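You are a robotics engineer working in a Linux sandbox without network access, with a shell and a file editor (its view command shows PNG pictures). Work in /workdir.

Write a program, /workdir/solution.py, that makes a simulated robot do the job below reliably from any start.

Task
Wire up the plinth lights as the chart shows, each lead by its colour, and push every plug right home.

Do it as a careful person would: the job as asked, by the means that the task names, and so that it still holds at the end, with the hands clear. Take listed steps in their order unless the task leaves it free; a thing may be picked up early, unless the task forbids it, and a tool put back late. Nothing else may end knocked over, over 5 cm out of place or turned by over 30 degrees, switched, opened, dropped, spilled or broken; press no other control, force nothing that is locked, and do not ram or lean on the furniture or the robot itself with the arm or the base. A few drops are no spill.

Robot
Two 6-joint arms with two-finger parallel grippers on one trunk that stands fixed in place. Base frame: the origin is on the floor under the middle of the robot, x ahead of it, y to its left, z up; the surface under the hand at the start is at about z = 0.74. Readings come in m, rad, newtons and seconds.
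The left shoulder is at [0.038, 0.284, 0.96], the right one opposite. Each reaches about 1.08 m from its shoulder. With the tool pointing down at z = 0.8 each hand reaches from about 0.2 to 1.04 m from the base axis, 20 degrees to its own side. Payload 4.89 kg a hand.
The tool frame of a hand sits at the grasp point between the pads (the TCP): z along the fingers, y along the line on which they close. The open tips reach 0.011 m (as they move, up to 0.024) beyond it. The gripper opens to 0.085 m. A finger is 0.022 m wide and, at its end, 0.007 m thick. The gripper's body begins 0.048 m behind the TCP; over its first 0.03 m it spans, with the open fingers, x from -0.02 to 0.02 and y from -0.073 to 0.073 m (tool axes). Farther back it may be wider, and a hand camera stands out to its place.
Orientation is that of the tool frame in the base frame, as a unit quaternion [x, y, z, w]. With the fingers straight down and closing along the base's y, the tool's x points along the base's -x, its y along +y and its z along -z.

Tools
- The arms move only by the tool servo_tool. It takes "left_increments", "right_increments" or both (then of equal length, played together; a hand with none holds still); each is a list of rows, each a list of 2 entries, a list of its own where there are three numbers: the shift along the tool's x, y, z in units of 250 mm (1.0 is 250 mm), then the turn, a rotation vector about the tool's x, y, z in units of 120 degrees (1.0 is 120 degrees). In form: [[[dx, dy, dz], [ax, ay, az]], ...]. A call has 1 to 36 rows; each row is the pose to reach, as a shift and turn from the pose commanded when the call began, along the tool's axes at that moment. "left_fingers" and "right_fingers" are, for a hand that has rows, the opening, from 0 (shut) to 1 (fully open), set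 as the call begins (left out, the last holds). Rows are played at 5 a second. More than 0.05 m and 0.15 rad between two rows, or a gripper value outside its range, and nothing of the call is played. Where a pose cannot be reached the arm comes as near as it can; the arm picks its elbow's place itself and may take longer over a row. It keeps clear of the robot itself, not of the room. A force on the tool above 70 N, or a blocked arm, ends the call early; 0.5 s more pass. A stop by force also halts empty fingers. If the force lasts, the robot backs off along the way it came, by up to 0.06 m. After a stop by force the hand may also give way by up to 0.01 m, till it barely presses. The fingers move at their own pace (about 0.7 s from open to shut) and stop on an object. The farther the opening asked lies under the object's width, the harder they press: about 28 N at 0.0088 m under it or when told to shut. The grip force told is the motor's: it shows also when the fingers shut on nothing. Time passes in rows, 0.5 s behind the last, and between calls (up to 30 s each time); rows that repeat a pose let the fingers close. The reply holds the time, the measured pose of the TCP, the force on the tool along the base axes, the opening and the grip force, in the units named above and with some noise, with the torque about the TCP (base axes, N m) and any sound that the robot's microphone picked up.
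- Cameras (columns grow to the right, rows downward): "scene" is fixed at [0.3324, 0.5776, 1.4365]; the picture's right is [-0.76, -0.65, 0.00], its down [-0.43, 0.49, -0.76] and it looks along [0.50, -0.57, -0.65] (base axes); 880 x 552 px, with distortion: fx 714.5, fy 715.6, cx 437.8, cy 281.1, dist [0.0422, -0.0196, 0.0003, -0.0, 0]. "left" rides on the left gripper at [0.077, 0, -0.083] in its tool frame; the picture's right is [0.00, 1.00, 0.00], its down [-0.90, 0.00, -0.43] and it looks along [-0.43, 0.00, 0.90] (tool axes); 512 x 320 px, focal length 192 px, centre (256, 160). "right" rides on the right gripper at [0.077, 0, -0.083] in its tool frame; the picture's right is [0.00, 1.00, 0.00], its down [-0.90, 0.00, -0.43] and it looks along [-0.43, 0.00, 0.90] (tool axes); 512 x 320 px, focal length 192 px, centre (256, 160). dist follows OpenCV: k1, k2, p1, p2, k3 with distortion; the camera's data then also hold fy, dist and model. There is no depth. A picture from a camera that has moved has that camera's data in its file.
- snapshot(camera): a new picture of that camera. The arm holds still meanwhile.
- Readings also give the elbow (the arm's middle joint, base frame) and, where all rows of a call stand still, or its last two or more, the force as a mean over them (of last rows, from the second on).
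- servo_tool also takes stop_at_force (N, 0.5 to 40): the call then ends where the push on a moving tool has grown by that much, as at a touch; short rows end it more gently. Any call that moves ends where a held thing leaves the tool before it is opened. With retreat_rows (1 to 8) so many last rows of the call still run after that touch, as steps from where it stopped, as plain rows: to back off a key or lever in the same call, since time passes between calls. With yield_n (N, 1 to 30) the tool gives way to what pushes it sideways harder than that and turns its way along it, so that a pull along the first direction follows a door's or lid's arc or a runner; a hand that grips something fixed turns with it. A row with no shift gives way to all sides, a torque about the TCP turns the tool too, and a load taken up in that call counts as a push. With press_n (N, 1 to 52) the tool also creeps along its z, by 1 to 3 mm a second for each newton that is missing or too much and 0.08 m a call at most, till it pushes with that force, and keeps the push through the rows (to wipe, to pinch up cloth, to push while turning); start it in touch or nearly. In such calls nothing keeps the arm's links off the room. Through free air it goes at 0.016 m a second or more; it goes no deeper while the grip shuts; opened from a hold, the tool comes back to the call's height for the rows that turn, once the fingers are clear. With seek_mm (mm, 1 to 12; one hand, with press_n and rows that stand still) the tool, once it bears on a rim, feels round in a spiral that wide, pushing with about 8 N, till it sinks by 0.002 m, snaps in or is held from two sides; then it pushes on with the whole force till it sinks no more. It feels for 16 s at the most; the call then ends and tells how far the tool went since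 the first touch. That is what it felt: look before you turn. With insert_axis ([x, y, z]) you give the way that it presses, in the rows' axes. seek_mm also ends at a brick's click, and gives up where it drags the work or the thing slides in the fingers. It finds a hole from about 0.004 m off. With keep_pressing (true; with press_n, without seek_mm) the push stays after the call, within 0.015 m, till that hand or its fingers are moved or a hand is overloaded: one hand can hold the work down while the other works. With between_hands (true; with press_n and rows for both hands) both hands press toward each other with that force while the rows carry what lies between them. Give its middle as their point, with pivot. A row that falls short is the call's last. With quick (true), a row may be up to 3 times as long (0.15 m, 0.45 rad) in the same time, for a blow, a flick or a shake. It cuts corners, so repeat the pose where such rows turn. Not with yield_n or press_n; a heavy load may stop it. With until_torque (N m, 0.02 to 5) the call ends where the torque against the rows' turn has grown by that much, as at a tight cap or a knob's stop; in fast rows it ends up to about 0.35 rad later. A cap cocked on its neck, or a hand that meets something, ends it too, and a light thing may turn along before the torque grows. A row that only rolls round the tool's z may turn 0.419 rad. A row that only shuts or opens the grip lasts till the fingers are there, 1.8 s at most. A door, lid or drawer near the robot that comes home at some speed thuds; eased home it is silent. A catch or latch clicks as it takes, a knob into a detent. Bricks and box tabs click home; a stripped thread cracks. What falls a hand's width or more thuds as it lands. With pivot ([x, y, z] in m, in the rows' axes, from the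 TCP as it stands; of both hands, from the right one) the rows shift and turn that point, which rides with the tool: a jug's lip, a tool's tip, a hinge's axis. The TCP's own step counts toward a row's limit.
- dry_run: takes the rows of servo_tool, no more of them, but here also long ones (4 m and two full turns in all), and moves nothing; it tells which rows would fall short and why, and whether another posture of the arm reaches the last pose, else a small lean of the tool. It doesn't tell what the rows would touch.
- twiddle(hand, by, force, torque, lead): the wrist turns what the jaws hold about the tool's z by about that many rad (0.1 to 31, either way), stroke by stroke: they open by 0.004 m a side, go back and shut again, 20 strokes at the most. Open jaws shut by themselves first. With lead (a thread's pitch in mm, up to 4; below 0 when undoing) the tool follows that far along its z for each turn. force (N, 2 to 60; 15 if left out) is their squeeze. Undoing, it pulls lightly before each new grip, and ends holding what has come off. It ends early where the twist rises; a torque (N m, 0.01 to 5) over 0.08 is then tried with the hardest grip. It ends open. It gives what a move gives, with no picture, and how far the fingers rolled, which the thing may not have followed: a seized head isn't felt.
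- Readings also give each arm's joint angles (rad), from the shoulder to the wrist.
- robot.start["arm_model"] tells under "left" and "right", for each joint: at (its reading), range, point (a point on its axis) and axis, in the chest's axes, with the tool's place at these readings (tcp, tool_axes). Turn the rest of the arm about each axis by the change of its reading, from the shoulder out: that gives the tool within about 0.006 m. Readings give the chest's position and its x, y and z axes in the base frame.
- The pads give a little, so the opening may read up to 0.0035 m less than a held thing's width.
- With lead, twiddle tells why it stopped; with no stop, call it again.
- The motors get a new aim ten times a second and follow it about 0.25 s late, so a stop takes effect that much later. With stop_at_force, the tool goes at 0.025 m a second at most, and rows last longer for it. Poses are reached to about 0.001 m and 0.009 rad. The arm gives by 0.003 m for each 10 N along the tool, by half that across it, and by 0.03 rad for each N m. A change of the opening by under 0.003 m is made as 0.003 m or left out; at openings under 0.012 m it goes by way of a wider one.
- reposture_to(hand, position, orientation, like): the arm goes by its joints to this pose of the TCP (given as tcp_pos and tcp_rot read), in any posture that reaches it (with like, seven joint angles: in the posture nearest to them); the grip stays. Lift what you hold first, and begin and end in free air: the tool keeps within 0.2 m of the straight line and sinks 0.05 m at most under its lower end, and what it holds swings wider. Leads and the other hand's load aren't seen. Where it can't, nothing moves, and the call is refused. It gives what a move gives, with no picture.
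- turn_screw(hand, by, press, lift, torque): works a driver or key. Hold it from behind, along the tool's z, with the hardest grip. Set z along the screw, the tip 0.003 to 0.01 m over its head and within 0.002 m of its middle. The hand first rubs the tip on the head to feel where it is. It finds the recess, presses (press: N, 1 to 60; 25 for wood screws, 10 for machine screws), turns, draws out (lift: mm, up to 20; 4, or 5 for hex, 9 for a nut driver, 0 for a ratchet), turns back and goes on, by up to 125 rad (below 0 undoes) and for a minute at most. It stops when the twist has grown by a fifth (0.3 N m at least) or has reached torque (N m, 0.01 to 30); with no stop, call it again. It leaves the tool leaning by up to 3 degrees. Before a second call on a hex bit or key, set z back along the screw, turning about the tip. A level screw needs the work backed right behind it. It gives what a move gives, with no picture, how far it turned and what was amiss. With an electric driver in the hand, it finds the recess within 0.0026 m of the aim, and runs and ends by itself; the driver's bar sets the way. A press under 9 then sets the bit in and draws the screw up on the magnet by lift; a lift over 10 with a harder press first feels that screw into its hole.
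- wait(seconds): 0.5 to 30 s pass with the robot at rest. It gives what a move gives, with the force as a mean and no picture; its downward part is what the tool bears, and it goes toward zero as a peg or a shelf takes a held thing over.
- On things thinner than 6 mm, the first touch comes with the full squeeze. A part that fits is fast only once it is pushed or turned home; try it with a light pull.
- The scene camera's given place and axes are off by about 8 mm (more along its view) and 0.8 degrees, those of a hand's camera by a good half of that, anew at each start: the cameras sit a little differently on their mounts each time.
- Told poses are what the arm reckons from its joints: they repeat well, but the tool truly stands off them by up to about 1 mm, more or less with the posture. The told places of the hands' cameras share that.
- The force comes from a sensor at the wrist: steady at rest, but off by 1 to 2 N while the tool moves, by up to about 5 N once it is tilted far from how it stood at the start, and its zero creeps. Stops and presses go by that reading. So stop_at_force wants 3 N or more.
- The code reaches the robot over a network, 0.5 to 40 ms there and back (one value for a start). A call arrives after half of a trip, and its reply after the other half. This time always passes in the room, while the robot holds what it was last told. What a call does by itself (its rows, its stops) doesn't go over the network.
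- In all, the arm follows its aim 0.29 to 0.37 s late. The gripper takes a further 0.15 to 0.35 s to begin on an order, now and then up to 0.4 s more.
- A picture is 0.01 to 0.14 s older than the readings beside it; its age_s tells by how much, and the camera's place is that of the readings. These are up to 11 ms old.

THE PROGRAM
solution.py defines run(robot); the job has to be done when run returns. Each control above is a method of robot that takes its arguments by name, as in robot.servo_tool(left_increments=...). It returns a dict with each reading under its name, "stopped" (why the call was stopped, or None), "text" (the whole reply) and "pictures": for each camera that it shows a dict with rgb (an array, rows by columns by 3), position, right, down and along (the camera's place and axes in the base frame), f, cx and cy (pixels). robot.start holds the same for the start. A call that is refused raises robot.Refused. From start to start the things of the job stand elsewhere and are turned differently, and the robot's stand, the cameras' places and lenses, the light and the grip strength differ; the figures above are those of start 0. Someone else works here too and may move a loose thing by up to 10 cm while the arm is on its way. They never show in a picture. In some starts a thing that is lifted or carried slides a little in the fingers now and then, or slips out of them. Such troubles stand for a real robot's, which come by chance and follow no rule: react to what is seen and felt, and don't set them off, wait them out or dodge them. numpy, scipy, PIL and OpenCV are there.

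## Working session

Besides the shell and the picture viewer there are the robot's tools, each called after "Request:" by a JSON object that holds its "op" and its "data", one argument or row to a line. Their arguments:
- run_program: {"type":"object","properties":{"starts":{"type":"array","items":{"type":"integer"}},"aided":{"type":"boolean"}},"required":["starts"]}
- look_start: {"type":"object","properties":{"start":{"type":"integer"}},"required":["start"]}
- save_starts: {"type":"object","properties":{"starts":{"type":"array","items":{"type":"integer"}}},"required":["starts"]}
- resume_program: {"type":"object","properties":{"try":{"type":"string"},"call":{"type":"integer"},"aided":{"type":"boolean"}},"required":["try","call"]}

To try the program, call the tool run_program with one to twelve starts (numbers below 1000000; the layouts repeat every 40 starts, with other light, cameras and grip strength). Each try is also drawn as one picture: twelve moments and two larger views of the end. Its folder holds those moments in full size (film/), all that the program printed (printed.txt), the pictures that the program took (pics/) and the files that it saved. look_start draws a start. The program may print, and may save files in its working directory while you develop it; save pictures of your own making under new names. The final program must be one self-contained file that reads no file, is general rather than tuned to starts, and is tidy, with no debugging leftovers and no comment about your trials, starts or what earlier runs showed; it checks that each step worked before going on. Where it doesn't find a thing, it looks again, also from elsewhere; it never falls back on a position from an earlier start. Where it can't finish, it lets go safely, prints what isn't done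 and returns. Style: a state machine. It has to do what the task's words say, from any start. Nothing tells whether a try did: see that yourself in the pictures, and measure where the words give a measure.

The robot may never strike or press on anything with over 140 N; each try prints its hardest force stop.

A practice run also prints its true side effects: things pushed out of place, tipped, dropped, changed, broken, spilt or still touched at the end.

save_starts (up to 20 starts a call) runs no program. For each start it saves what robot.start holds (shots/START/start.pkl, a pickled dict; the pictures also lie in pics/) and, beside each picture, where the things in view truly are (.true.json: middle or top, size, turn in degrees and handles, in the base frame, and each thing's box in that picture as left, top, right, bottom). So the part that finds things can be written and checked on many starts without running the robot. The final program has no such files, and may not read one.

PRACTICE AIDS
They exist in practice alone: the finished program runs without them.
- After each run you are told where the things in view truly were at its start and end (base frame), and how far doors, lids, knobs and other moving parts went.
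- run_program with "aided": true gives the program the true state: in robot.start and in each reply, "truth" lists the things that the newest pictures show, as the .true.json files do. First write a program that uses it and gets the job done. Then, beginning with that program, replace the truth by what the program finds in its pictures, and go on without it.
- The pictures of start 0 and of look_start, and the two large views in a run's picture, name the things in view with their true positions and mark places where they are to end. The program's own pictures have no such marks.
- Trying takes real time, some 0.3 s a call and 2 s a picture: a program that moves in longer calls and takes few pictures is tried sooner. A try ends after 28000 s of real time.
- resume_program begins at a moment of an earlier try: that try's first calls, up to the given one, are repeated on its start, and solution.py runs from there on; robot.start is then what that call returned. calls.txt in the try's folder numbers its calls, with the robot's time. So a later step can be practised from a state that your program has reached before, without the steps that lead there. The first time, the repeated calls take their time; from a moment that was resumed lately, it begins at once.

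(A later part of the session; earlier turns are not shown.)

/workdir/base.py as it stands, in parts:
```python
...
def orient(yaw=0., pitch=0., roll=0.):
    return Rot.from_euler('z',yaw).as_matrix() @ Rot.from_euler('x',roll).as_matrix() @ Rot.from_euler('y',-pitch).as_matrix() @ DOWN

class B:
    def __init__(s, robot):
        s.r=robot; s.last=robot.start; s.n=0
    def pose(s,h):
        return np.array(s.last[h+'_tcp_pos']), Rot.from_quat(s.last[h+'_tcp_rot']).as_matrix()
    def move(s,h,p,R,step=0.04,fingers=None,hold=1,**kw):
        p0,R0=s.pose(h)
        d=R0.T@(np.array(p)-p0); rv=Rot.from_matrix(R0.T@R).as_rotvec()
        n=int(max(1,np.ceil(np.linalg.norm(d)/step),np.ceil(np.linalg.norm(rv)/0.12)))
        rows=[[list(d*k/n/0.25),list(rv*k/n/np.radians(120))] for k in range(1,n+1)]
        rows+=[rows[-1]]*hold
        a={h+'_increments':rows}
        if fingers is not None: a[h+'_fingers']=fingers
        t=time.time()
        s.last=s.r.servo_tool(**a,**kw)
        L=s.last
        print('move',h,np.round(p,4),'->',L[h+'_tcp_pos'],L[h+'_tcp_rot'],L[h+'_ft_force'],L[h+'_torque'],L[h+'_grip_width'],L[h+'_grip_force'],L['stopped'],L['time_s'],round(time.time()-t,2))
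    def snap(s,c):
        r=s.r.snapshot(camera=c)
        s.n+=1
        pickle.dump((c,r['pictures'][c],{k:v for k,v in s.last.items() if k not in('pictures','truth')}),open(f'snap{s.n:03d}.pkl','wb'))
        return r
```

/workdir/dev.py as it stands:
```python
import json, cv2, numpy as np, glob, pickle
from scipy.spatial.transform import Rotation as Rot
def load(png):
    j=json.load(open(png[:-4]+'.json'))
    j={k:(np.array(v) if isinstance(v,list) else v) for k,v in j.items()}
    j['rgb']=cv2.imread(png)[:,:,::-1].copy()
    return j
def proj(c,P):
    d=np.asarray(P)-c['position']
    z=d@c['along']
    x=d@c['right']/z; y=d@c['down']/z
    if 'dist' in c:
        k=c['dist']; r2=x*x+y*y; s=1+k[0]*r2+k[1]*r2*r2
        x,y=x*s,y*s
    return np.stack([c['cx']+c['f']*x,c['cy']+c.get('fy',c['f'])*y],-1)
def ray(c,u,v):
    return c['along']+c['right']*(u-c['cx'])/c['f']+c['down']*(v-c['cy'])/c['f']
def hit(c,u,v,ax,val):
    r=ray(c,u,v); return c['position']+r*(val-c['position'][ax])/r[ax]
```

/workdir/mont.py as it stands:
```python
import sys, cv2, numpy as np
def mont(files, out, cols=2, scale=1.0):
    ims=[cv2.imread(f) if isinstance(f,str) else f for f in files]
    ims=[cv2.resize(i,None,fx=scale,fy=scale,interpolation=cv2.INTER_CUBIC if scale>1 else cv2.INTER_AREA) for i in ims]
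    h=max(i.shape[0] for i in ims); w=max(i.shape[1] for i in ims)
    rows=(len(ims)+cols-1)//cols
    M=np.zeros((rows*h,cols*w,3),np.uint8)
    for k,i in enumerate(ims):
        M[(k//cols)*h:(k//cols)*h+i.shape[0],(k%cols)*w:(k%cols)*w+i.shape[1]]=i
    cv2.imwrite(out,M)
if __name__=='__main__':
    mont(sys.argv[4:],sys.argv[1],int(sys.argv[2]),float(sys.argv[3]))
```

```bash
cd /workdir; cat > ba0.py <<'E'
from dev import *
import sys
from scipy.optimize import least_squares
Y=[0.315,0.233,0.161,0.122,0.083,0.044,-0.026,-0.099,-0.152,-0.219,-0.272,-0.340]
def holes(c,pred):
    g=cv2.cvtColor(c['rgb'],cv2.COLOR_RGB2GRAY).astype(np.float32)
    bh=cv2.morphologyEx(cv2.GaussianBlur(g,(0,0),0.7),cv2.MORPH_CLOSE,np.ones((23,23),np.uint8))
    d=1-g/np.maximum(bh,1)
    m=(d>0.4).astype(np.uint8)
    k,l,st,ce=cv2.connectedComponentsWithStats(m)
    out={}
    for j,p in enumerate(pred):
        if j==0: continue
        if not(30<p[0]<482 and 10<p[1]<310): continue
        dd=np.linalg.norm(ce-p,axis=1); i=dd.argmin()
        if dd[i]<9 and 6<st[i][4]<300 and i>0:
            mm=cv2.dilate((l==i).astype(np.uint8),np.ones((3,3),np.uint8))>0
            ring=cv2.dilate(mm.astype(np.uint8),np.ones((5,5),np.uint8))>0
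            if (m[ring&~mm]).any() or g[ring&~mm].min()<0.6*np.median(g[ring&~mm]): continue
            w=np.clip(d,0,0.6)*mm; yy,xx=np.nonzero(w); ww=w[yy,xx]
            out[j]=np.array([xx@ww,yy@ww])/ww.sum()
    return out
for run in sys.argv[1:]:
  for h in ['left','right']:
    obs=[]
    for f in sorted(glob.glob(run+'/snap*.pkl')):
        n,c,L=pickle.load(open(f,'rb'))
        if n!=h: continue
        P=np.array([[0.853,y,0.771] for y in Y])
        for j,uv in holes(c,proj(c,P)).items(): obs.append((c,j,uv,L))
    def cam(c,x):
        A=np.stack([c['right'],c['down'],c['along']],1)
        A2=A@Rot.from_rotvec(x[3:6]).as_matrix()
        return dict(position=c['position']+A@x[:3],right=A2[:,0],down=A2[:,1],along=A2[:,2],f=c['f']*(1+x[6]),cx=255.5,cy=159.5)
    def res(x):
        P=x[7:].reshape(-1,3)
        r=[proj(cam(c,x),P[j])-uv for c,j,uv,L in obs]
        return np.concatenate([np.ravel(r),(P-P0).ravel()*1,[x[6]*1000]])
    P0=np.array([[0.853,y,0.771] for y in Y])
    s=least_squares(res,np.r_[np.zeros(7),P0.ravel()],loss='soft_l1',f_scale=0.5,x_scale=1e-3)
    r=s.fun[:2*len(obs)]
    print(run,h,len(obs),'rms',r.std().round(3),'t mm',(s.x[:3]*1000).round(2),'rot deg',np.degrees(s.x[3:6]).round(2),s.x[6].round(4))
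    cnt=np.bincount([o[1] for o in obs],minlength=12)
    for j in range(12):
        if cnt[j]>2: print('   ',j,cnt[j],(s.x[7:].reshape(-1,3)[j]*1000).round(2))
    c,j,uv,L=obs[0]
    R=Rot.from_quat(L[h+'_tcp_rot']).as_matrix()
    print('nominal',R.T@(c['position']-L[h+'_tcp_pos']),R.T@c['along'],R.T@c['right'],c['f'])
E
python3 ba0.py runs/004_start0 runs/004_start40
```

```text
runs/004_start0 left 100 rms 0.432 t mm [1.35 2.12 3.52] rot deg [-0.13  0.25 -0.14] -0.0001
    1 12 [855.98 233.14 774.05]
    2 11 [856.09 162.1  774.  ]
    3 15 [856.16 124.15 773.98]
    4 14 [856.2   86.1  774.01]
    5 12 [856.21  48.08 774.08]
    6 13 [856.26 -20.96 774.15]
    7 9 [856.07 -93.93 774.12]
    8 7 [ 856.21 -145.98  773.96]
    9 4 [ 856.48 -216.1   774.01]
nominal [ 0.07696843  0.00064008 -0.0823373 ] [-4.30889215e-01 -2.57505305e-04  9.02472747e-01] [2.68638615e-04 1.00000089e+00 5.22186423e-04] 192.4
runs/004_start0 right 93 rms 1.008 t mm [ 1.33  3.07 -6.32] rot deg [-0.18  0.52 -0.04] -0.0
    3 5 [855.51 123.93 773.68]
    4 8 [855.01  85.81 774.22]
    5 10 [855.64  48.   773.76]
    6 10 [855.75 -20.96 773.77]
    7 12 [855.57 -93.99 773.71]
    8 15 [ 855.61 -146.01  773.72]
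    9 11 [ 855.57 -215.92  773.82]
    10 11 [ 855.59 -267.89  773.79]
    11 9 [ 855.17 -337.67  774.06]
nominal [ 0.0771286  -0.0005     -0.08279945] [-4.30103955e-01 -1.00000000e-04  9.02793215e-01] [-6.60985163e-05  1.00000000e+00  1.25023942e-04] 192.4
runs/004_start40 left 67 rms 0.822 t mm [-1.13 -2.69 -7.73] rot deg [0.11 0.06 0.32] -0.0
    1 9 [855.1  233.21 773.2 ]
    2 9 [855.18 162.13 773.06]
    3 10 [855.1  124.15 773.05]
    4 12 [855.3   86.18 772.97]
    5 11 [855.39  48.25 773.05]
    6 7 [855.58 -20.79 772.9 ]
    7 3 [855.5  -93.94 772.91]
    8 3 [ 878.24 -172.14  758.11]
nominal [ 0.07688162  0.00043959 -0.0824195 ] [-4.29299826e-01 -2.55264303e-04  9.03101132e-01] [0.00158458 0.99999944 0.00104974] 192.4
runs/004_start40 right 95 rms 0.141 t mm [-2.1   2.1   5.26] rot deg [-0.19  0.11  0.16] 0.0
    1 4 [855.32 232.76 772.94]
    2 5 [855.17 161.6  773.05]
    3 4 [854.63 123.26 773.25]
    4 9 [855.07  85.57 773.24]
    5 9 [855.18  47.63 773.27]
    6 7 [855.19 -21.39 773.28]
    7 12 [855.25 -94.26 773.16]
    8 11 [ 855.27 -146.29  773.1 ]
    9 12 [ 855.15 -216.26  773.17]
    10 13 [ 855.26 -268.26  773.17]
    11 9 [ 855.15 -338.31  773.16]
nominal [ 0.07697404 -0.00015889 -0.08296157] [-0.42850832 -0.001559    0.90355549] [6.14050162e-04 9.99997892e-01 1.98453430e-03] 192.4
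```

```bash
cd /workdir; cat >> dev.py <<'E'
def corr(c,t,r):
    A=np.stack([c['right'],c['down'],c['along']],1)
    A2=A@Rot.from_rotvec(np.radians(r)).as_matrix()
    return dict(position=c['position']+A@np.array(t)/1000,right=A2[:,0],down=A2[:,1],along=A2[:,2],f=c['f'],cx=255.5,cy=159.5,rgb=c['rgb'])
def rect(c,o,eu,ev,nu,nv,s):
    U,V=np.meshgrid(np.arange(nu),np.arange(nv))
    P=np.array(o)+U[...,None]*s*np.array(eu)+V[...,None]*s*np.array(ev)
    uv=proj(c,P).astype(np.float32)
    return cv2.remap(c['rgb'],uv[...,0],uv[...,1],cv2.INTER_CUBIC)
E
python3 - <<'E'
from dev import *
from mont import mont
P='runs/003_start0/pics/'
R=lambda n: corr(load(P+n+'.png'),[1.33,3.07,-6.32],[-0.18,0.52,-0.04])
L=lambda n: corr(load(P+n+'.png'),[1.35,2.12,3.52],[-0.13,0.25,-0.14])
ims=[]
for c,ctr,yaw in [(R('037_right'),(0.805,-0.104),-1),(R('037_right'),(0.809,-0.009),1),(R('037_right'),(0.717,-0.178),-28),(L('015_left'),(0.809,0.293),21)]:
  for z in (0.753,0.7465):
    a=np.radians(yaw); e=np.array([np.cos(a),np.sin(a),0]); n=np.array([-e[1],e[0],0])
    o=np.array([*ctr,z])-0.04*e+0.015*n
    im=rect(c,o,e,-n,800,300,0.0001)[:,:,::-1].copy()
    for k in range(0,800,50): cv2.line(im,(k,0),(k,25 if k%100 else 50),(255,255,255),1)
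    ims.append(im)
mont(ims,'v/a.png',2,1)
ims=[]
for c,y in [(L('006_left'),0.37),(L('010_left'),0.19),(R('026_right'),0.0),(R('030_right'),-0.23)]:
    im=rect(c,(0.8555,y,0.81),(0,-1,0),(0,0,-1),900,400,0.0002)[:,:,::-1].copy()
    for k in range(0,900,50): cv2.line(im,(k,0),(k,15),(255,255,0),1)
    for k in range(0,400,50): cv2.line(im,(0,k),(15,k),(255,255,0),1)
    ims.append(im)
mont(ims,'v/b.png',2,1)
E
```

```text
(no output)
```

View /workdir/v/a.png

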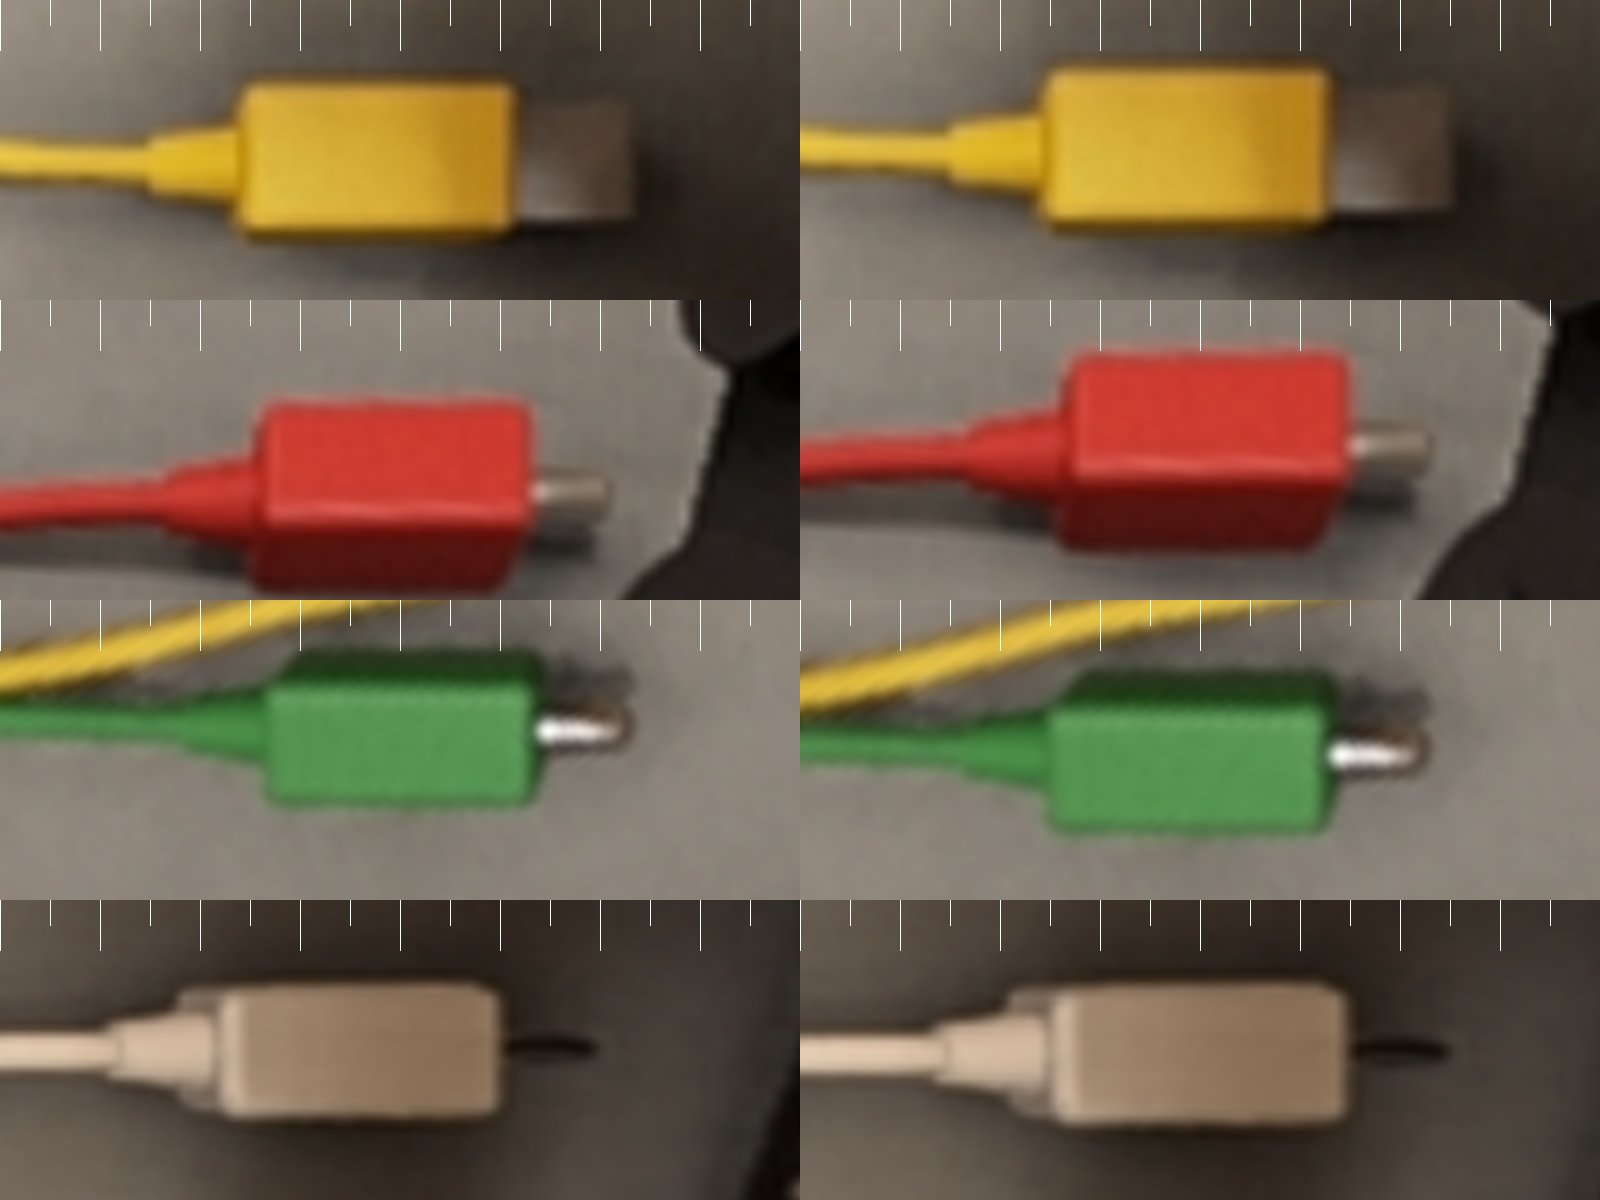

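View /workdir/v/b.png

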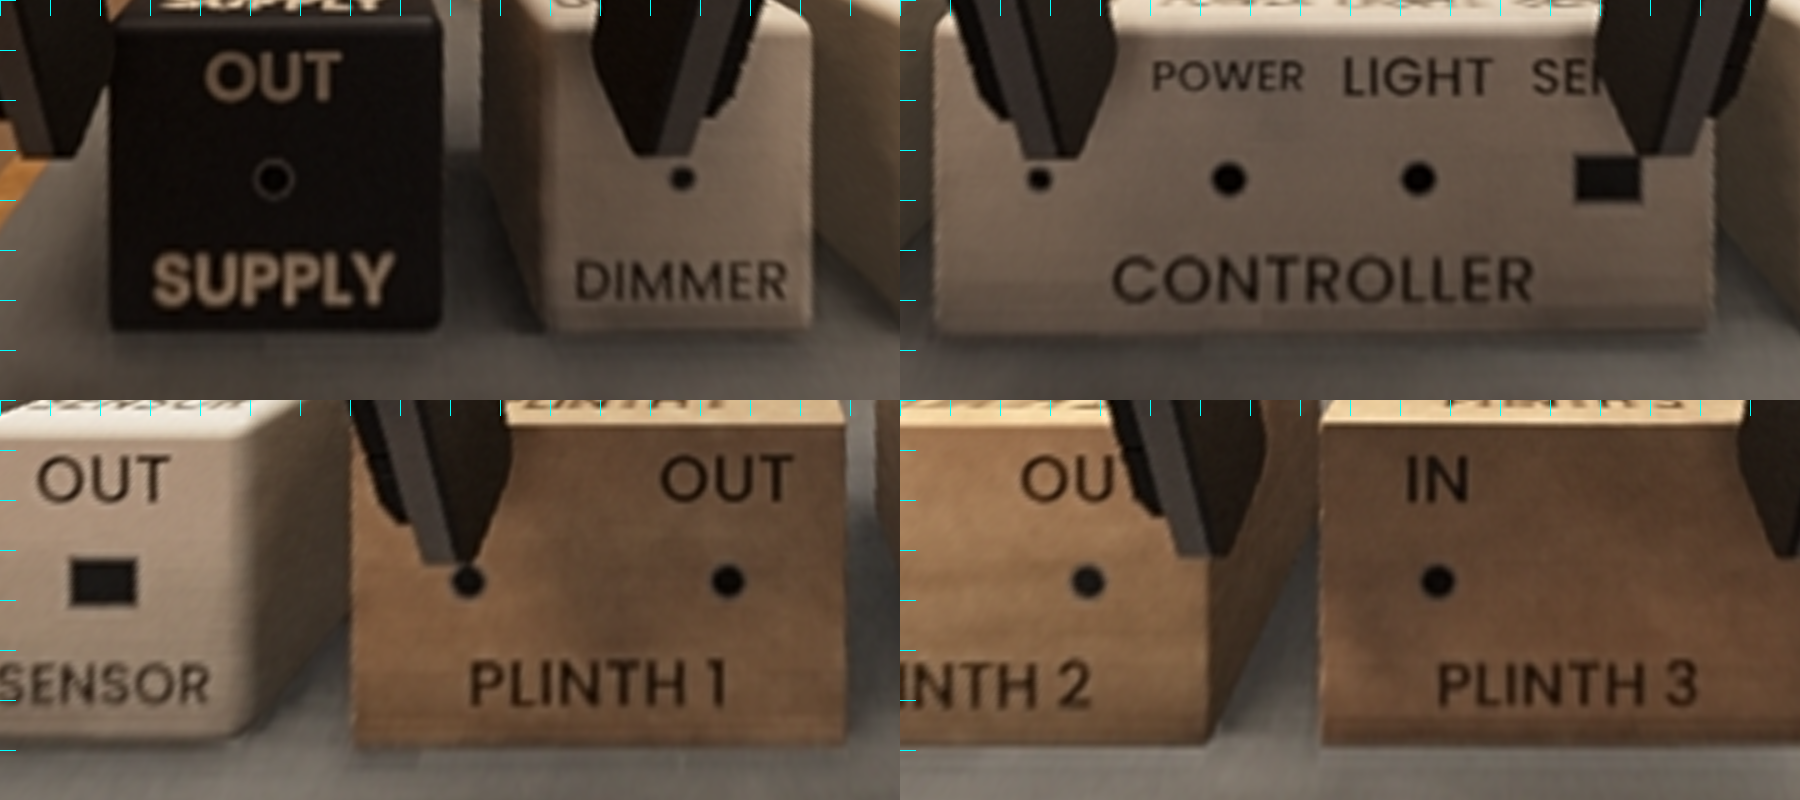

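```bash
cd /workdir; sed -i "s/        print('move'/        log('move'/" base.py; sed -i "s/^class B:/def log(*a):\n    print(*a,file=open('log.txt','a'))\nclass B:/" base.py; cat base.py > solution.py; cat >> solution.py <<'E'
def rel(b,h,d,**kw):
    p,R=b.pose(h); b.move(h,p+np.array(d),R,**kw)
def doplug(b,h,c,yaw,ys,pin,P=0.15):
    e=np.array([np.cos(yaw),np.sin(yaw),0]); R=orient(yaw,P)
    g=np.array([c[0],c[1],0.7465])-0.001*e
    tcp=g-R[:,2]*0.0155
    b.move(h,tcp+[0,0,0.04],R,fingers=0.32,hold=3); b.move(h,tcp+[0,0,0.02],R,hold=3)
    b.move(h,tcp,R,step=0.01,stop_at_force=5,hold=2); b.snap(h)
    rel(b,h,[0,0,0],fingers=0.0,hold=5); b.snap(h)
    p,R1=b.pose(h); off=R1.T@(np.array([g[0],g[1],0.7465])+0.001*e-p); log('off',off)
    rel(b,h,[0,0,0.035]); b.snap(h)
    R=orient(0,P)
    t=np.array([0.8555-0.014-pin-0.004,ys,0.7735])-R@np.array([off[0],0,off[2]])
    b.move(h,t-[0.015,0,0],R,hold=3); b.move(h,t,R,hold=3);b.move(h,t,R,hold=3); b.snap(h)
    for k in range(int((pin+0.004+0.008)/0.001)):
        x=R.T@np.array([0.001,0,0])/0.25
        L=b.last=b.r.servo_tool(**{h+'_increments':[[list(x),[0,0,0]]]*2})
        p,R1=b.pose(h)
        log(k,((p-t)*1000).round(1),Rot.from_matrix(R.T@R1).as_rotvec().round(3),L[h+'_ft_force'],L[h+'_torque'],L['stopped'],[l for l in L['text'].split('\n') if 'sound' in l or 'click' in l])
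        if abs(L[h+'_ft_force'][0])>42: break
    b.snap(h)
    log(L['text'])
    b.move(h,b.pose(h)[0]-[0.004,0,0],b.pose(h)[1],hold=2)
    rel(b,h,[0,0,0],fingers=0.27,hold=5); b.snap(h)
    rel(b,h,[0,0,0.04]); b.snap(h)
def run(robot):
    b=B(robot)
    b.move('right',[0.55,-0.5,1.0],orient())
    b.move('left',[0.78,0.1,0.85],orient())
    doplug(b,'left',(0.801,0.066),np.radians(-5),0.086,0.009)
    b.move('left',[0.6,0.5,1.0],orient(0,0))
    b.snap('scene')
    b.move('right',[0.78,-0.1,0.85],orient())
    doplug(b,'right',(0.803,-0.104),np.radians(-1),0.048,0.013)
    b.move('right',[0.55,-0.5,1.0],orient())
    b.snap('scene')
E
```

```text
(no output)
```

Request:
{"op": "run_program", "data": {
  "starts": [0],
  "aided": true
}}

```text
start 0: the program ran to its end; ended at 96 s after 88 calls; force stops 0; side effects: none; picture: runs/005_start0/film.png
truly, at the start (base frame, m): black lead middle [0.629, 0.1, 0.744]; black plug middle [0.745, 0.123, 0.746], turned -98.0 degrees; black plug middle [0.72, 0.023, 0.747], turned -112.0 degrees; white lead middle [0.707, 0.292, 0.743]; white plug middle [0.783, 0.36, 0.746], turned -69.0 degrees; white plug middle [0.809, 0.293, 0.746], turned -69.0 degrees; yellow lead middle [0.711, -0.127, 0.743]; yellow plug middle [0.805, -0.104, 0.746], turned -91.0 degrees; yellow plug middle [0.804, -0.176, 0.746], turned -91.0 degrees; red lead middle [0.699, 0.027, 0.743]; red plug middle [0.801, 0.066, 0.746], turned -95.0 degrees; red plug middle [0.809, -0.009, 0.746], turned -89.0 degrees; blue lead middle [0.679, -0.354, 0.743]; blue plug middle [0.778, -0.344, 0.746], turned -106.0 degrees; blue plug middle [0.758, -0.414, 0.746], turned -106.0 degrees; green lead middle [0.618, -0.166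, 0.743]
truly, at the end (base frame, m): black lead middle [0.632, 0.103, 0.743]; black plug middle [0.745, 0.123, 0.746], turned -98.0 degrees; black plug middle [0.724, 0.025, 0.747], turned -119.0 degrees; white lead middle [0.707, 0.292, 0.743]; white plug middle [0.809, 0.293, 0.746], turned -69.0 degrees; yellow lead middle [0.743, -0.011, 0.753]; yellow plug middle [0.844, 0.048, 0.774], turned -90.0 degrees; yellow plug middle [0.794, -0.139, 0.746], turned -139.0 degrees; red lead middle [0.721, 0.04, 0.75]; red plug middle [0.842, 0.086, 0.774], turned -90.0 degrees; red plug middle [0.809, -0.009, 0.746], turned -89.0 degrees; blue lead middle [0.679, -0.354, 0.743]; blue plug middle [0.778, -0.344, 0.746], turned -106.0 degrees; blue plug middle [0.758, -0.414, 0.746], turned -106.0 degrees; green lead middle [0.618, -0.166, 0.743]; green plug middle [0.717, -0.178, 0.746], turned -118.0 degrees
```

```bash
cd /workdir; grep -v "^left_\|^right_\|^chest" runs/005_start0/log.txt | cut -c1-200; P=runs/005_start0/pics; ls $P/*.png | xargs -n1 basename | tr '\n' ' '; python3 mont.py v/a.png 3 1.2 $(ls $P/*_left.png | tail -n +3) $(ls $P/*_right.png | tail -n +3)
```

```text
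move right [ 0.55 -0.5   1.  ] -> [0.5491, -0.4997, 0.9997] [0.0, 1.0, 0.001, 0.0] [0.4, 0.4, 0.0] [-0.05, 0.07, 0.0] 0.0852 0.1 None 2.2 1.78
move left [0.78 0.1  0.85] -> [0.7804, 0.0998, 0.8498] [0.0, 1.0, 0.0, 0.0] [-0.1, 0.6, -0.3] [-0.08, -0.03, 0.0] 0.0852 0.1 None 4.8 1.76
move left [0.7977 0.0663 0.8018] -> [0.7973, 0.0666, 0.8026] [0.043, 0.996, -0.003, 0.075] [0.2, 0.3, 0.1] [-0.04, 0.06, -0.01] 0.0272 0.1 None 6.4 0.96
move left [0.7977 0.0663 0.7818] -> [0.7976, 0.0664, 0.7813] [0.043, 0.996, -0.003, 0.075] [0.0, 0.1, 0.1] [-0.02, 0.02, 0.01] 0.0272 0.0 None 7.8 1.45
move left [0.7977 0.0663 0.7618] -> [0.7974, 0.066, 0.7652] [0.043, 0.996, -0.003, 0.074] [-0.2, -0.2, 0.5] [0.05, 0.04, 0.01] 0.0272 0.4 stopped in row 4 (left hand): the force on the tool changed by
move left [0.7974 0.066  0.7652] -> [0.7973, 0.0661, 0.7659] [0.043, 0.996, -0.003, 0.074] [0.5, -0.4, 1.4] [0.04, 0.07, 0.0] 0.0128 27.6 None 11.8 2.07
off [-0.0007877   0.00021162  0.01973309]
move left [0.7973 0.0661 0.8009] -> [0.7973, 0.0659, 0.8] [0.043, 0.996, -0.003, 0.074] [0.5, -0.4, -0.8] [0.05, 0.07, 0.0] 0.0128 27.7 None 12.8 2.05
move left [0.8098 0.086  0.7929] -> [0.8103, 0.086, 0.7928] [-0.002, 0.997, 0.001, 0.074] [-0.5, -0.5, -0.1] [0.06, -0.05, 0.01] 0.0128 27.9 None 14.3 2.84
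move left [0.8248 0.086  0.7929] -> [0.8246, 0.0864, 0.793] [0.003, 0.997, -0.003, 0.078] [-0.1, 0.0, -0.2] [-0.03, 0.01, 0.0] 0.0128 27.5 None 15.7 2.62
move left [0.8248 0.086  0.7929] -> [0.8246, 0.0863, 0.793] [-0.002, 0.997, 0.001, 0.074] [-0.1, -0.3, -0.5] [0.02, 0.01, 0.01] 0.0128 28.2 None 17.1 1.63
0 [ 0.5 -0.4  0. ] [-0.002  0.002 -0.004] [-0.3, 0.2, -0.4] [-0.05, -0.03, -0.01] None []
1 [ 1.8 -0.4  0.1] [-0.002  0.002 -0.004] [-0.4, 0.0, -0.7] [-0.02, -0.03, -0.01] None []
2 [ 2.9  0.3 -0.2] [-0.002  0.002 -0.004] [-0.1, 0.2, -0.6] [-0.05, 0.02, -0.01] None []
3 [ 4.1 -0.2  0. ] [-0.002  0.002 -0.004] [-0.3, 0.0, -0.4] [-0.02, 0.0, 0.0] None []
4 [ 4.1 -0.2  0.1] [-0.002  0.002 -0.004] [-0.3, 0.0, -0.4] [-0.03, 0.01, -0.01] None []
5 [ 5.6 -0.2  0.4] [-0.002  0.002 -0.004] [-2.2, -0.3, 0.3] [0.01, 0.0, -0.02] None []
6 [ 6.2 -0.3  0.1] [-0.002  0.004 -0.004] [-3.4, -0.1, 0.0] [0.05, 0.07, 0.0] None []
7 [ 6.6 -0.4  0.1] [-0.002  0.004 -0.004] [-4.7, 0.4, 0.2] [0.04, 0.12, 0.01] None []
8 [7.4 0.  0.4] [-0.002  0.006 -0.004] [-6.3, 0.5, 0.6] [0.07, 0.1, 0.02] None []
9 [ 7.9 -0.2  0.4] [-0.002  0.006 -0.004] [-8.5, 1.1, 1.0] [0.05, 0.11, 0.03] None []
10 [ 8.2 -0.2  0.4] [-0.004  0.008 -0.004] [-9.7, 1.2, 1.5] [0.06, 0.09, 0.04] None []
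11 [9.1 0.1 0.4] [-0.004  0.008 -0.004] [-10.0, 1.4, 1.6] [0.04, 0.12, 0.03] None []
12 [9.5 0.  0.4] [-0.004  0.01  -0.004] [-13.2, 2.2, 2.2] [0.03, 0.13, 0.05] None []
13 [ 9.6 -0.2  0.5] [-0.004  0.012 -0.004] [-14.1, 2.1, 2.4] [0.06, 0.14, 0.05] None []
14 [11.3  0.   0.7] [-0.004  0.012 -0.004] [-13.9, 2.7, 1.4] [0.02, 0.16, 0.06] None []
15 [11.7  0.1  0.7] [-0.004  0.012 -0.004] [-13.8, 2.3, 1.5] [0.06, 0.2, 0.06] None []
16 [13.4  0.   0.5] [-0.004  0.012 -0.004] [-13.5, 2.3, 1.0] [0.04, 0.19, 0.05] None []
17 [13.6  0.   0.5] [-0.004  0.014 -0.004] [-13.8, 2.5, -0.2] [0.0, 0.22, 0.05] None []
18 [14.  -0.1  0.9] [-0.006  0.016 -0.002] [-18.3, 3.3, 0.7] [0.05, 0.19, 0.01] None []
19 [14.  -0.1  0.9] [-0.004  0.018  0.   ] [-21.4, 2.4, 0.8] [0.05, 0.19, -0.04] None []
time_s: 37.1
left joints allow a turn about the tool's z of: [3.316, -2.793]
move left [0.8348 0.0859 0.7938] -> [0.8387, 0.0859, 0.7936] [-0.002, 0.998, 0.002, 0.07] [-10.8, 1.7, 0.5] [0.01, 0.11, 0.02] 0.0128 27.7 None 38.3 1.38
move left [0.8387 0.0859 0.7936] -> [0.8387, 0.0859, 0.7937] [-0.002, 0.998, 0.002, 0.07] [-0.5, -0.1, -0.4] [0.0, -0.06, -0.01] 0.0228 0.1 None 41.0 1.82
move left [0.8387 0.0859 0.8337] -> [0.8403, 0.0859, 0.8341] [-0.002, 0.997, 0.001, 0.071] [0.3, 0.1, -0.6] [-0.01, 0.06, 0.0] 0.0228 0.1 None 42.2 0.66
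move left [0.6 0.5 1. ] -> [0.5993, 0.5, 0.9993] [0.0, 1.0, -0.001, 0.003] [0.2, 0.0, -0.1] [0.01, 0.02, 0.0] 0.0228 0.0 None 45.6 1.8
move right [ 0.78 -0.1   0.85] -> [0.7802, -0.0998, 0.8496] [0.0, 1.0, 0.0, 0.0] [-0.2, 0.3, 0.6] [-0.03, -0.04, 0.0] 0.0852 0.0 None 49.0 1.78
move right [ 0.7997 -0.1039  0.8018] -> [0.7991, -0.1043, 0.802] [0.01, 0.997, -0.002, 0.074] [-0.3, -0.6, -0.1] [0.07, -0.03, 0.01] 0.0276 0.1 None 50.6 0.85
move right [ 0.7997 -0.1039  0.7818] -> [0.8, -0.104, 0.7823] [0.008, 0.997, 0.002, 0.077] [-0.7, -0.2, 0.4] [0.03, -0.09, 0.02] 0.0276 0.0 None 52.0 1.01
move right [ 0.7997 -0.1039  0.7618] -> [0.7997, -0.1038, 0.765] [0.007, 0.997, -0.001, 0.072] [-0.7, 0.1, 1.3] [-0.03, -0.06, 0.01] 0.0276 0.0 stopped in row 5 (right hand): the force on the tool cha
move right [ 0.7997 -0.1038  0.765 ] -> [0.7997, -0.1037, 0.7655] [0.007, 0.997, 0.0, 0.072] [-0.9, 0.6, 1.8] [0.09, -0.11, 0.01] 0.0148 28.0 None 55.9 1.79
off [-0.00053977 -0.00027304  0.01927729]
move right [ 0.7997 -0.1037  0.8005] -> [0.8001, -0.1036, 0.7999] [0.007, 0.997, -0.001, 0.072] [-0.1, 0.2, 0.1] [-0.01, 0.01, 0.0] 0.0148 27.4 None 56.9 1.47
move right [0.8061 0.048  0.7925] -> [0.8061, 0.0478, 0.7918] [0.003, 0.997, 0.001, 0.075] [-0.4, -0.3, -0.5] [0.06, -0.06, 0.03] 0.0148 27.5 None 58.9 3.48
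move right [0.8211 0.048  0.7925] -> [0.8211, 0.0481, 0.7933] [-0.002, 0.997, 0.0, 0.075] [-0.9, 0.1, 0.1] [-0.02, -0.1, 0.02] 0.0148 27.9 None 60.3 2.72
move right [0.8211 0.048  0.7925] -> [0.821, 0.0479, 0.7922] [-0.002, 0.997, 0.0, 0.075] [-0.6, -0.3, -0.3] [0.05, -0.08, 0.02] 0.0148 27.6 None 61.7 1.48
0 [ 1.1 -0.1 -0.3] [-0.    -0.    -0.004] [-0.5, -0.2, -0.3] [0.05, -0.04, 0.01] None []
1 [ 1.8  0.6 -0.4] [-0.    -0.    -0.004] [-0.9, 0.1, -0.4] [-0.01, -0.11, 0.01] None []
2 [ 2.5 -0.4 -0.6] [-0.    -0.    -0.004] [-0.3, 0.0, -0.2] [0.01, -0.02, 0.02] None []
3 [ 4.  -0.3 -0.5] [-0.002 -0.    -0.004] [-0.4, -0.4, -0.3] [0.07, -0.04, 0.01] None []
4 [ 4.6  0.5 -0.6] [-0.    -0.    -0.004] [-1.0, -0.1, -0.1] [0.01, -0.12, 0.01] None []
5 [ 5.9  0.1 -0.6] [-0.    -0.    -0.004] [-0.6, -0.3, -0.7] [0.06, -0.09, 0.02] None []
6 [ 6.8  0.2 -0.3] [-0.     0.002 -0.004] [-3.2, -0.5, 0.2] [0.05, -0.04, 0.03] None []
7 [ 7.1  0.1 -0.2] [-0.     0.002 -0.004] [-3.8, -0.9, 0.4] [0.07, 0.06, 0.03] None []
8 [ 7.3  0.1 -0.2] [-0.     0.004 -0.004] [-4.5, -0.7, 0.5] [0.04, 0.05, 0.02] None []
9 [ 8.4 -0.1 -0.2] [-0.     0.004 -0.004] [-6.2, -0.6, 0.4] [-0.02, 0.03, 0.01] None []
10 [10.2 -0.1 -0.1] [-0.     0.004 -0.006] [-4.2, 0.0, -0.5] [-0.02, -0.08, 0.01] None []
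11 [10.3  0.  -0.1] [-0.     0.004 -0.004] [-5.7, -0.6, 0.0] [0.01, -0.03, 0.0] None []
12 [11.   0.  -0.3] [-0.     0.004 -0.006] [-7.3, -1.0, 0.9] [0.04, -0.02, 0.02] None []
13 [11.1  0.  -0.2] [-0.     0.006 -0.004] [-10.5, -1.5, 1.9] [0.0, 0.0, -0.01] None []
14 [12.1  0.1  0.1] [ 0.002  0.008 -0.002] [-11.5, -3.0, 1.6] [-0.05, 0.03, -0.06] None []
15 [12.2  0.   0.2] [ 0.002  0.01  -0.004] [-14.5, -2.5, 2.2] [0.02, 0.1, -0.03] None []
16 [13.1  0.3  0.1] [ 0.004  0.008 -0.002] [-14.1, -3.4, 2.0] [0.01, 0.12, -0.06] None []
17 [13.2  0.3  0.2] [ 0.006  0.012 -0.002] [-16.4, -4.1, 0.7] [0.02, 0.2, -0.07] None []
18 [13.2  0.3  0.2] [ 0.006  0.012 -0.002] [-18.7, -2.8, 2.6] [-0.05, 0.2, -0.07] None []
19 [13.3  0.3  0.3] [ 0.006  0.018 -0.002] [-21.1, -4.6, 0.8] [-0.05, 0.29, -0.1] None []
20 [16.2  0.1  0.3] [ 0.008  0.012 -0.003] [-16.2, -3.6, 1.1] [-0.07, 0.17, -0.08] None []
21 [17.6  0.1  0. ] [ 0.008  0.012 -0.003] [-14.9, -3.0, 0.0] [-0.07, 0.15, -0.09] None []
22 [17.7  0.1  0.1] [ 0.004  0.016 -0.002] [-17.7, -1.7, 0.5] [-0.1, 0.21, -0.1] None []
23 [17.8  0.1  0.1] [ 0.006  0.018 -0.002] [-20.7, -3.8, 0.7] [-0.12, 0.27, -0.1] None []
24 [17.8  0.1  0.2] [ 0.006  0.02  -0.002] [-22.5, -2.7, 1.4] [-0.09, 0.33, -0.11] None []
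time_s: 86.8
right joints allow a turn about the tool's z of: [2.618, -3.316]
move right [0.8349 0.0481 0.7927] -> [0.8387, 0.048, 0.7925] [-0.001, 0.998, -0.002, 0.069] [-9.1, -0.2, -1.2] [-0.07, 0.18, -0.06] 0.0148 27.7 None 88.0 1.38
move right [0.8387 0.048  0.7925] -> [0.8387, 0.048, 0.7926] [-0.001, 0.998, -0.002, 0.069] [-0.6, 0.5, -0.1] [-0.06, -0.08, 0.0] 0.0228 0.0 None 90.6 1.84
move right [0.8387 0.048  0.8326] -> [0.8416, 0.0481, 0.8339] [-0.001, 0.997, -0.002, 0.075] [-0.3, -0.2, -0.3] [0.05, -0.02, 0.02] 0.0228 0.0 None 91.8 0.67
move right [ 0.55 -0.5   1.  ] -> [0.5495, -0.5006, 0.9987] [-0.001, 1.0, 0.0, -0.001] [0.2, 0.5, 0.0] [-0.06, 0.03, 0.02] 0.0228 0.1 None 96.0 2.3
000_left.png 000_right.png 000_scene.png 007_left.png 010_left.png 012_left.png 017_left.png 042_left.png 045_left.png 048_left.png 050_scene.png 056_right.png 059_right.png 061_right.png 066_right.png 097_right.png 100_right.png 103_right.png 105_scene.png 
```

View /workdir/v/a.png

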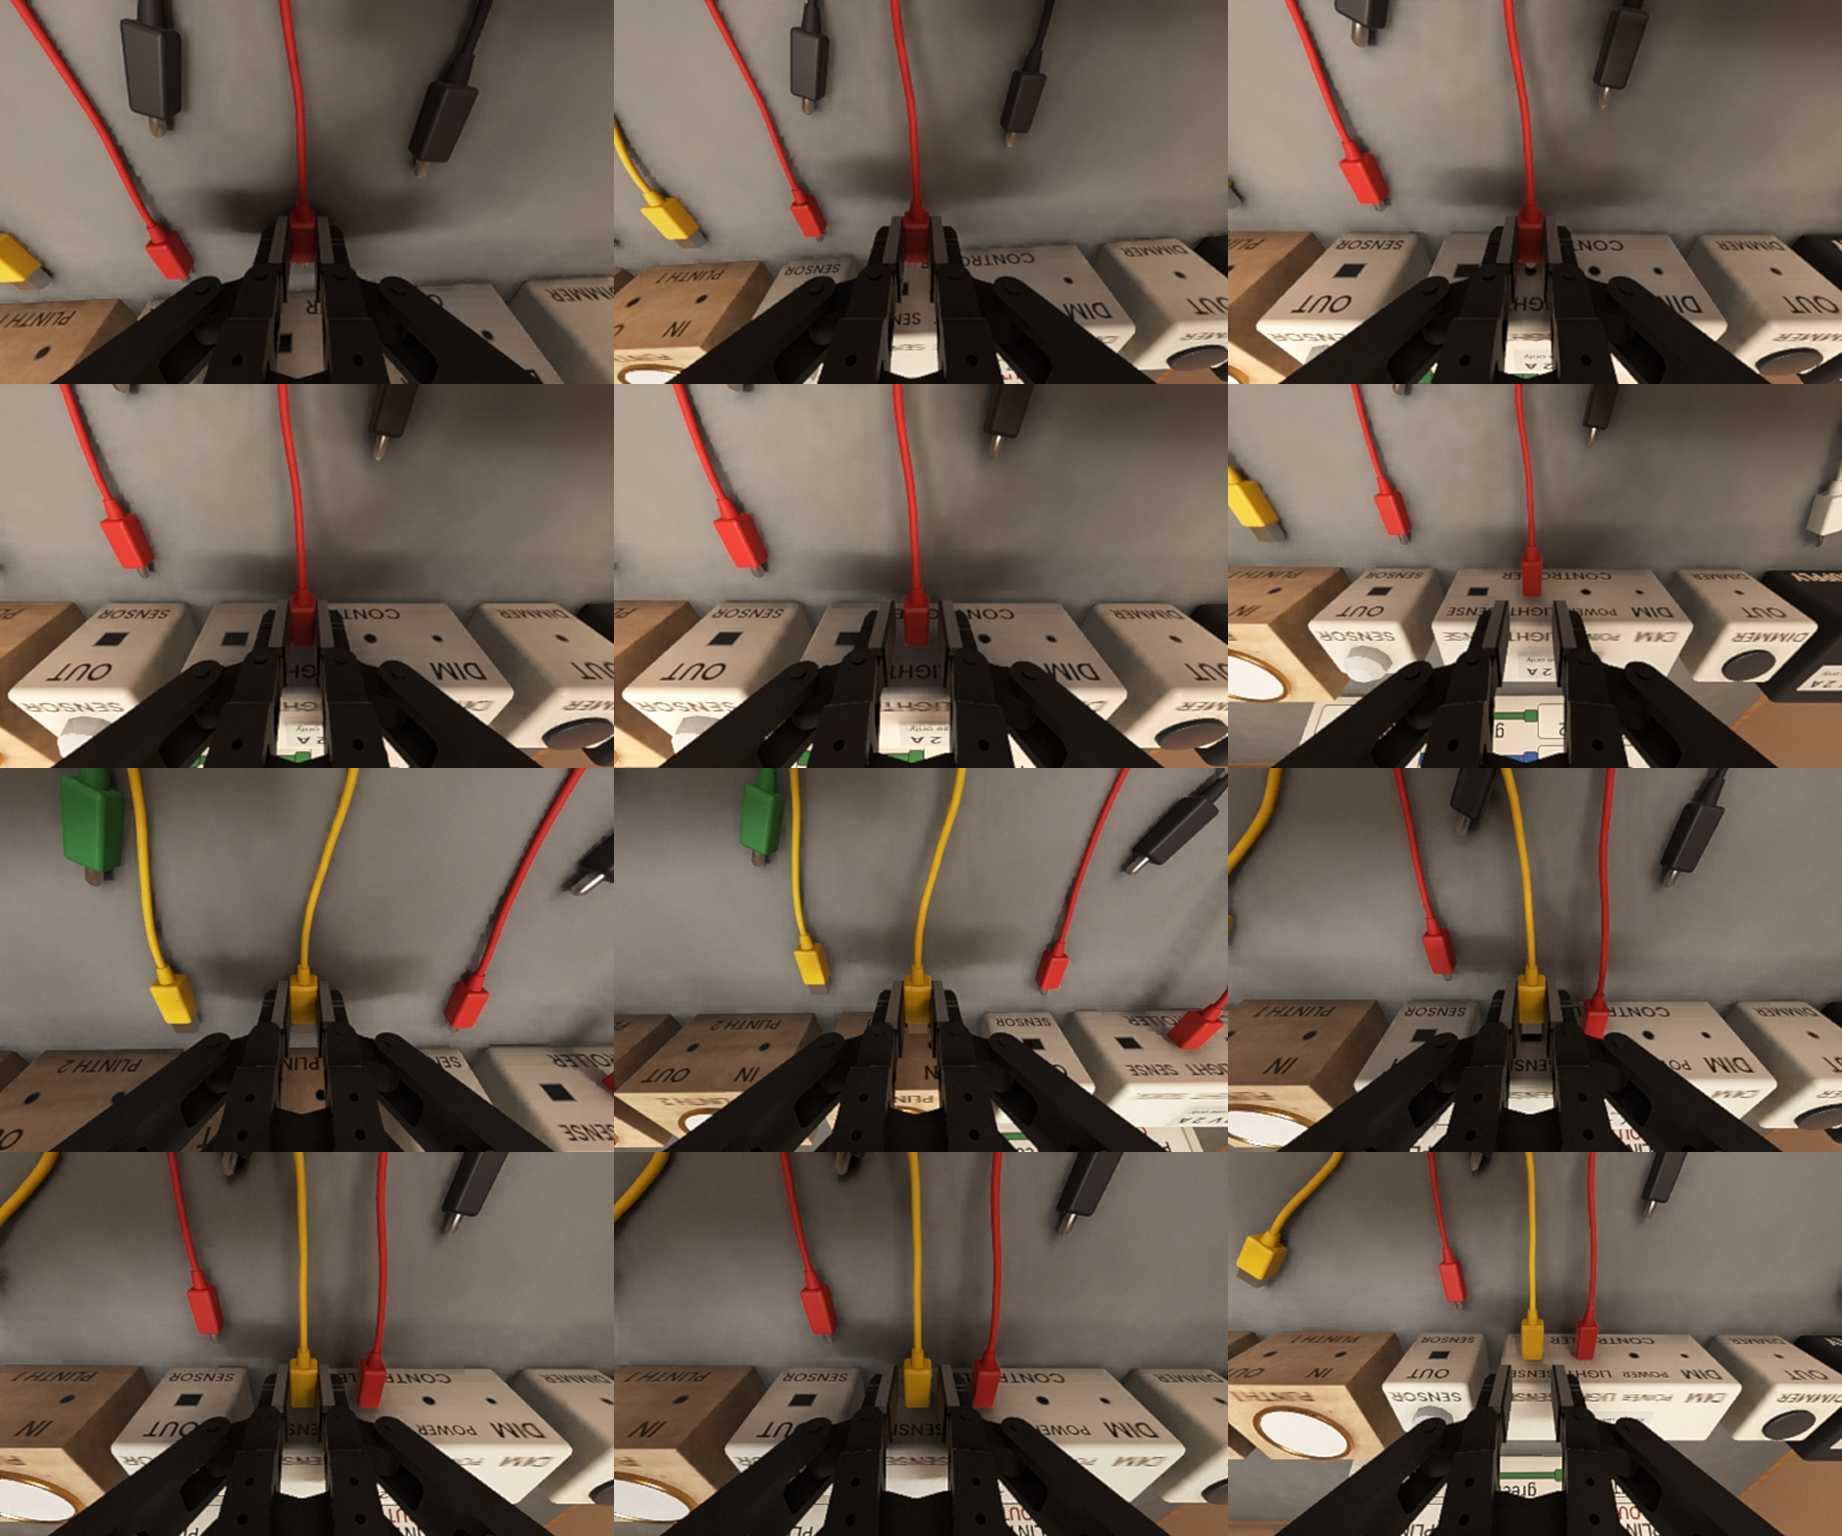

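```bash
cd /workdir; P=runs/005_start0/pics; python3 - <<'E'
import cv2
from mont import mont
P='runs/005_start0/pics/'
mont([cv2.imread(P+n)[170:480,280:700] for n in ['050_scene.png','105_scene.png']],'v/a.png',2,1.8)
E
```

```text
(no output)
```

View /workdir/v/a.png

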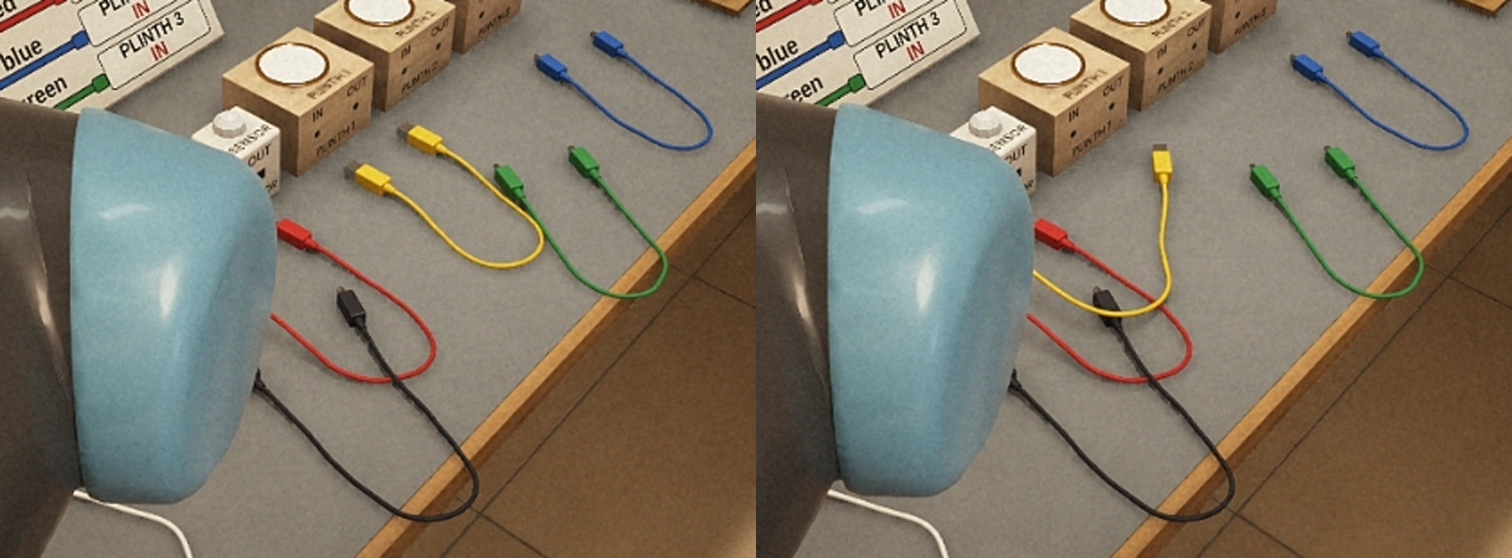

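```bash
cd /workdir; cat base.py > solution.py; cat >> solution.py <<'E'
def rel(b,h,d,**kw):
    p,R=b.pose(h); b.move(h,p+np.array(d),R,**kw)
def tr(b,name):
    r=b.snap('scene')
    log('T',[(t['centre'],t.get('yaw'),t.get('tilt')) for t in r['truth'] if t['name'].startswith(name)])
def grab(b,h,c,yaw,P=0.15,z=0.7465):
    e=np.array([np.cos(yaw),np.sin(yaw),0]); R=orient(yaw,P)
    tcp=np.array([c[0],c[1],z])-0.001*e-R[:,2]*0.0195
    b.move(h,tcp+[0,0,0.04],R,fingers=0.32,hold=3)
    b.move(h,tcp,R,step=0.02,hold=2)
    rel(b,h,[0,0,0],fingers=0.0,hold=1)
def run(robot):
    b=B(robot)
    T=robot.start['truth']
    y=sorted([t for t in T if t['name']=='yellow plug'],key=lambda t:t['centre'][1])
    b.move('left',[0.45,0.35,1.15],orient())
    h='right'
    b.move(h,[0.76,-0.05,0.85],orient())
    grab(b,h,y[1]['centre'],np.radians(y[1]['yaw']+90))
    for k in range(4):
        rel(b,h,[0,0,0.05]); tr(b,'yellow')
    rel(b,h,[0,0,-0.08]); tr(b,'yellow')
    rel(b,h,[0,0,-0.06]); tr(b,'yellow')
    rel(b,h,[0,0,-0.03]); tr(b,'yellow')
    rel(b,h,[0,0,-0.029]); tr(b,'yellow')
    rel(b,h,[0,0,0],fingers=0.32)
    rel(b,h,[0,0,0.08]); tr(b,'yellow')
    y=sorted([t for t in T if t['name']=='blue plug'],key=lambda t:t['centre'][1])
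    grab(b,h,y[1]['centre'],np.radians(y[1]['yaw']+90))
    rel(b,h,[0,0,0.12]); tr(b,'blue')
    p,R=b.pose(h)
    b.move(h,[0.78,-0.1,p[2]+0.05],orient(0,0.15)); tr(b,'blue')
    b.move(h,[0.8,-0.1,0.793],orient(0,0.15)); tr(b,'blue')
E
```

```text
(no output)
```

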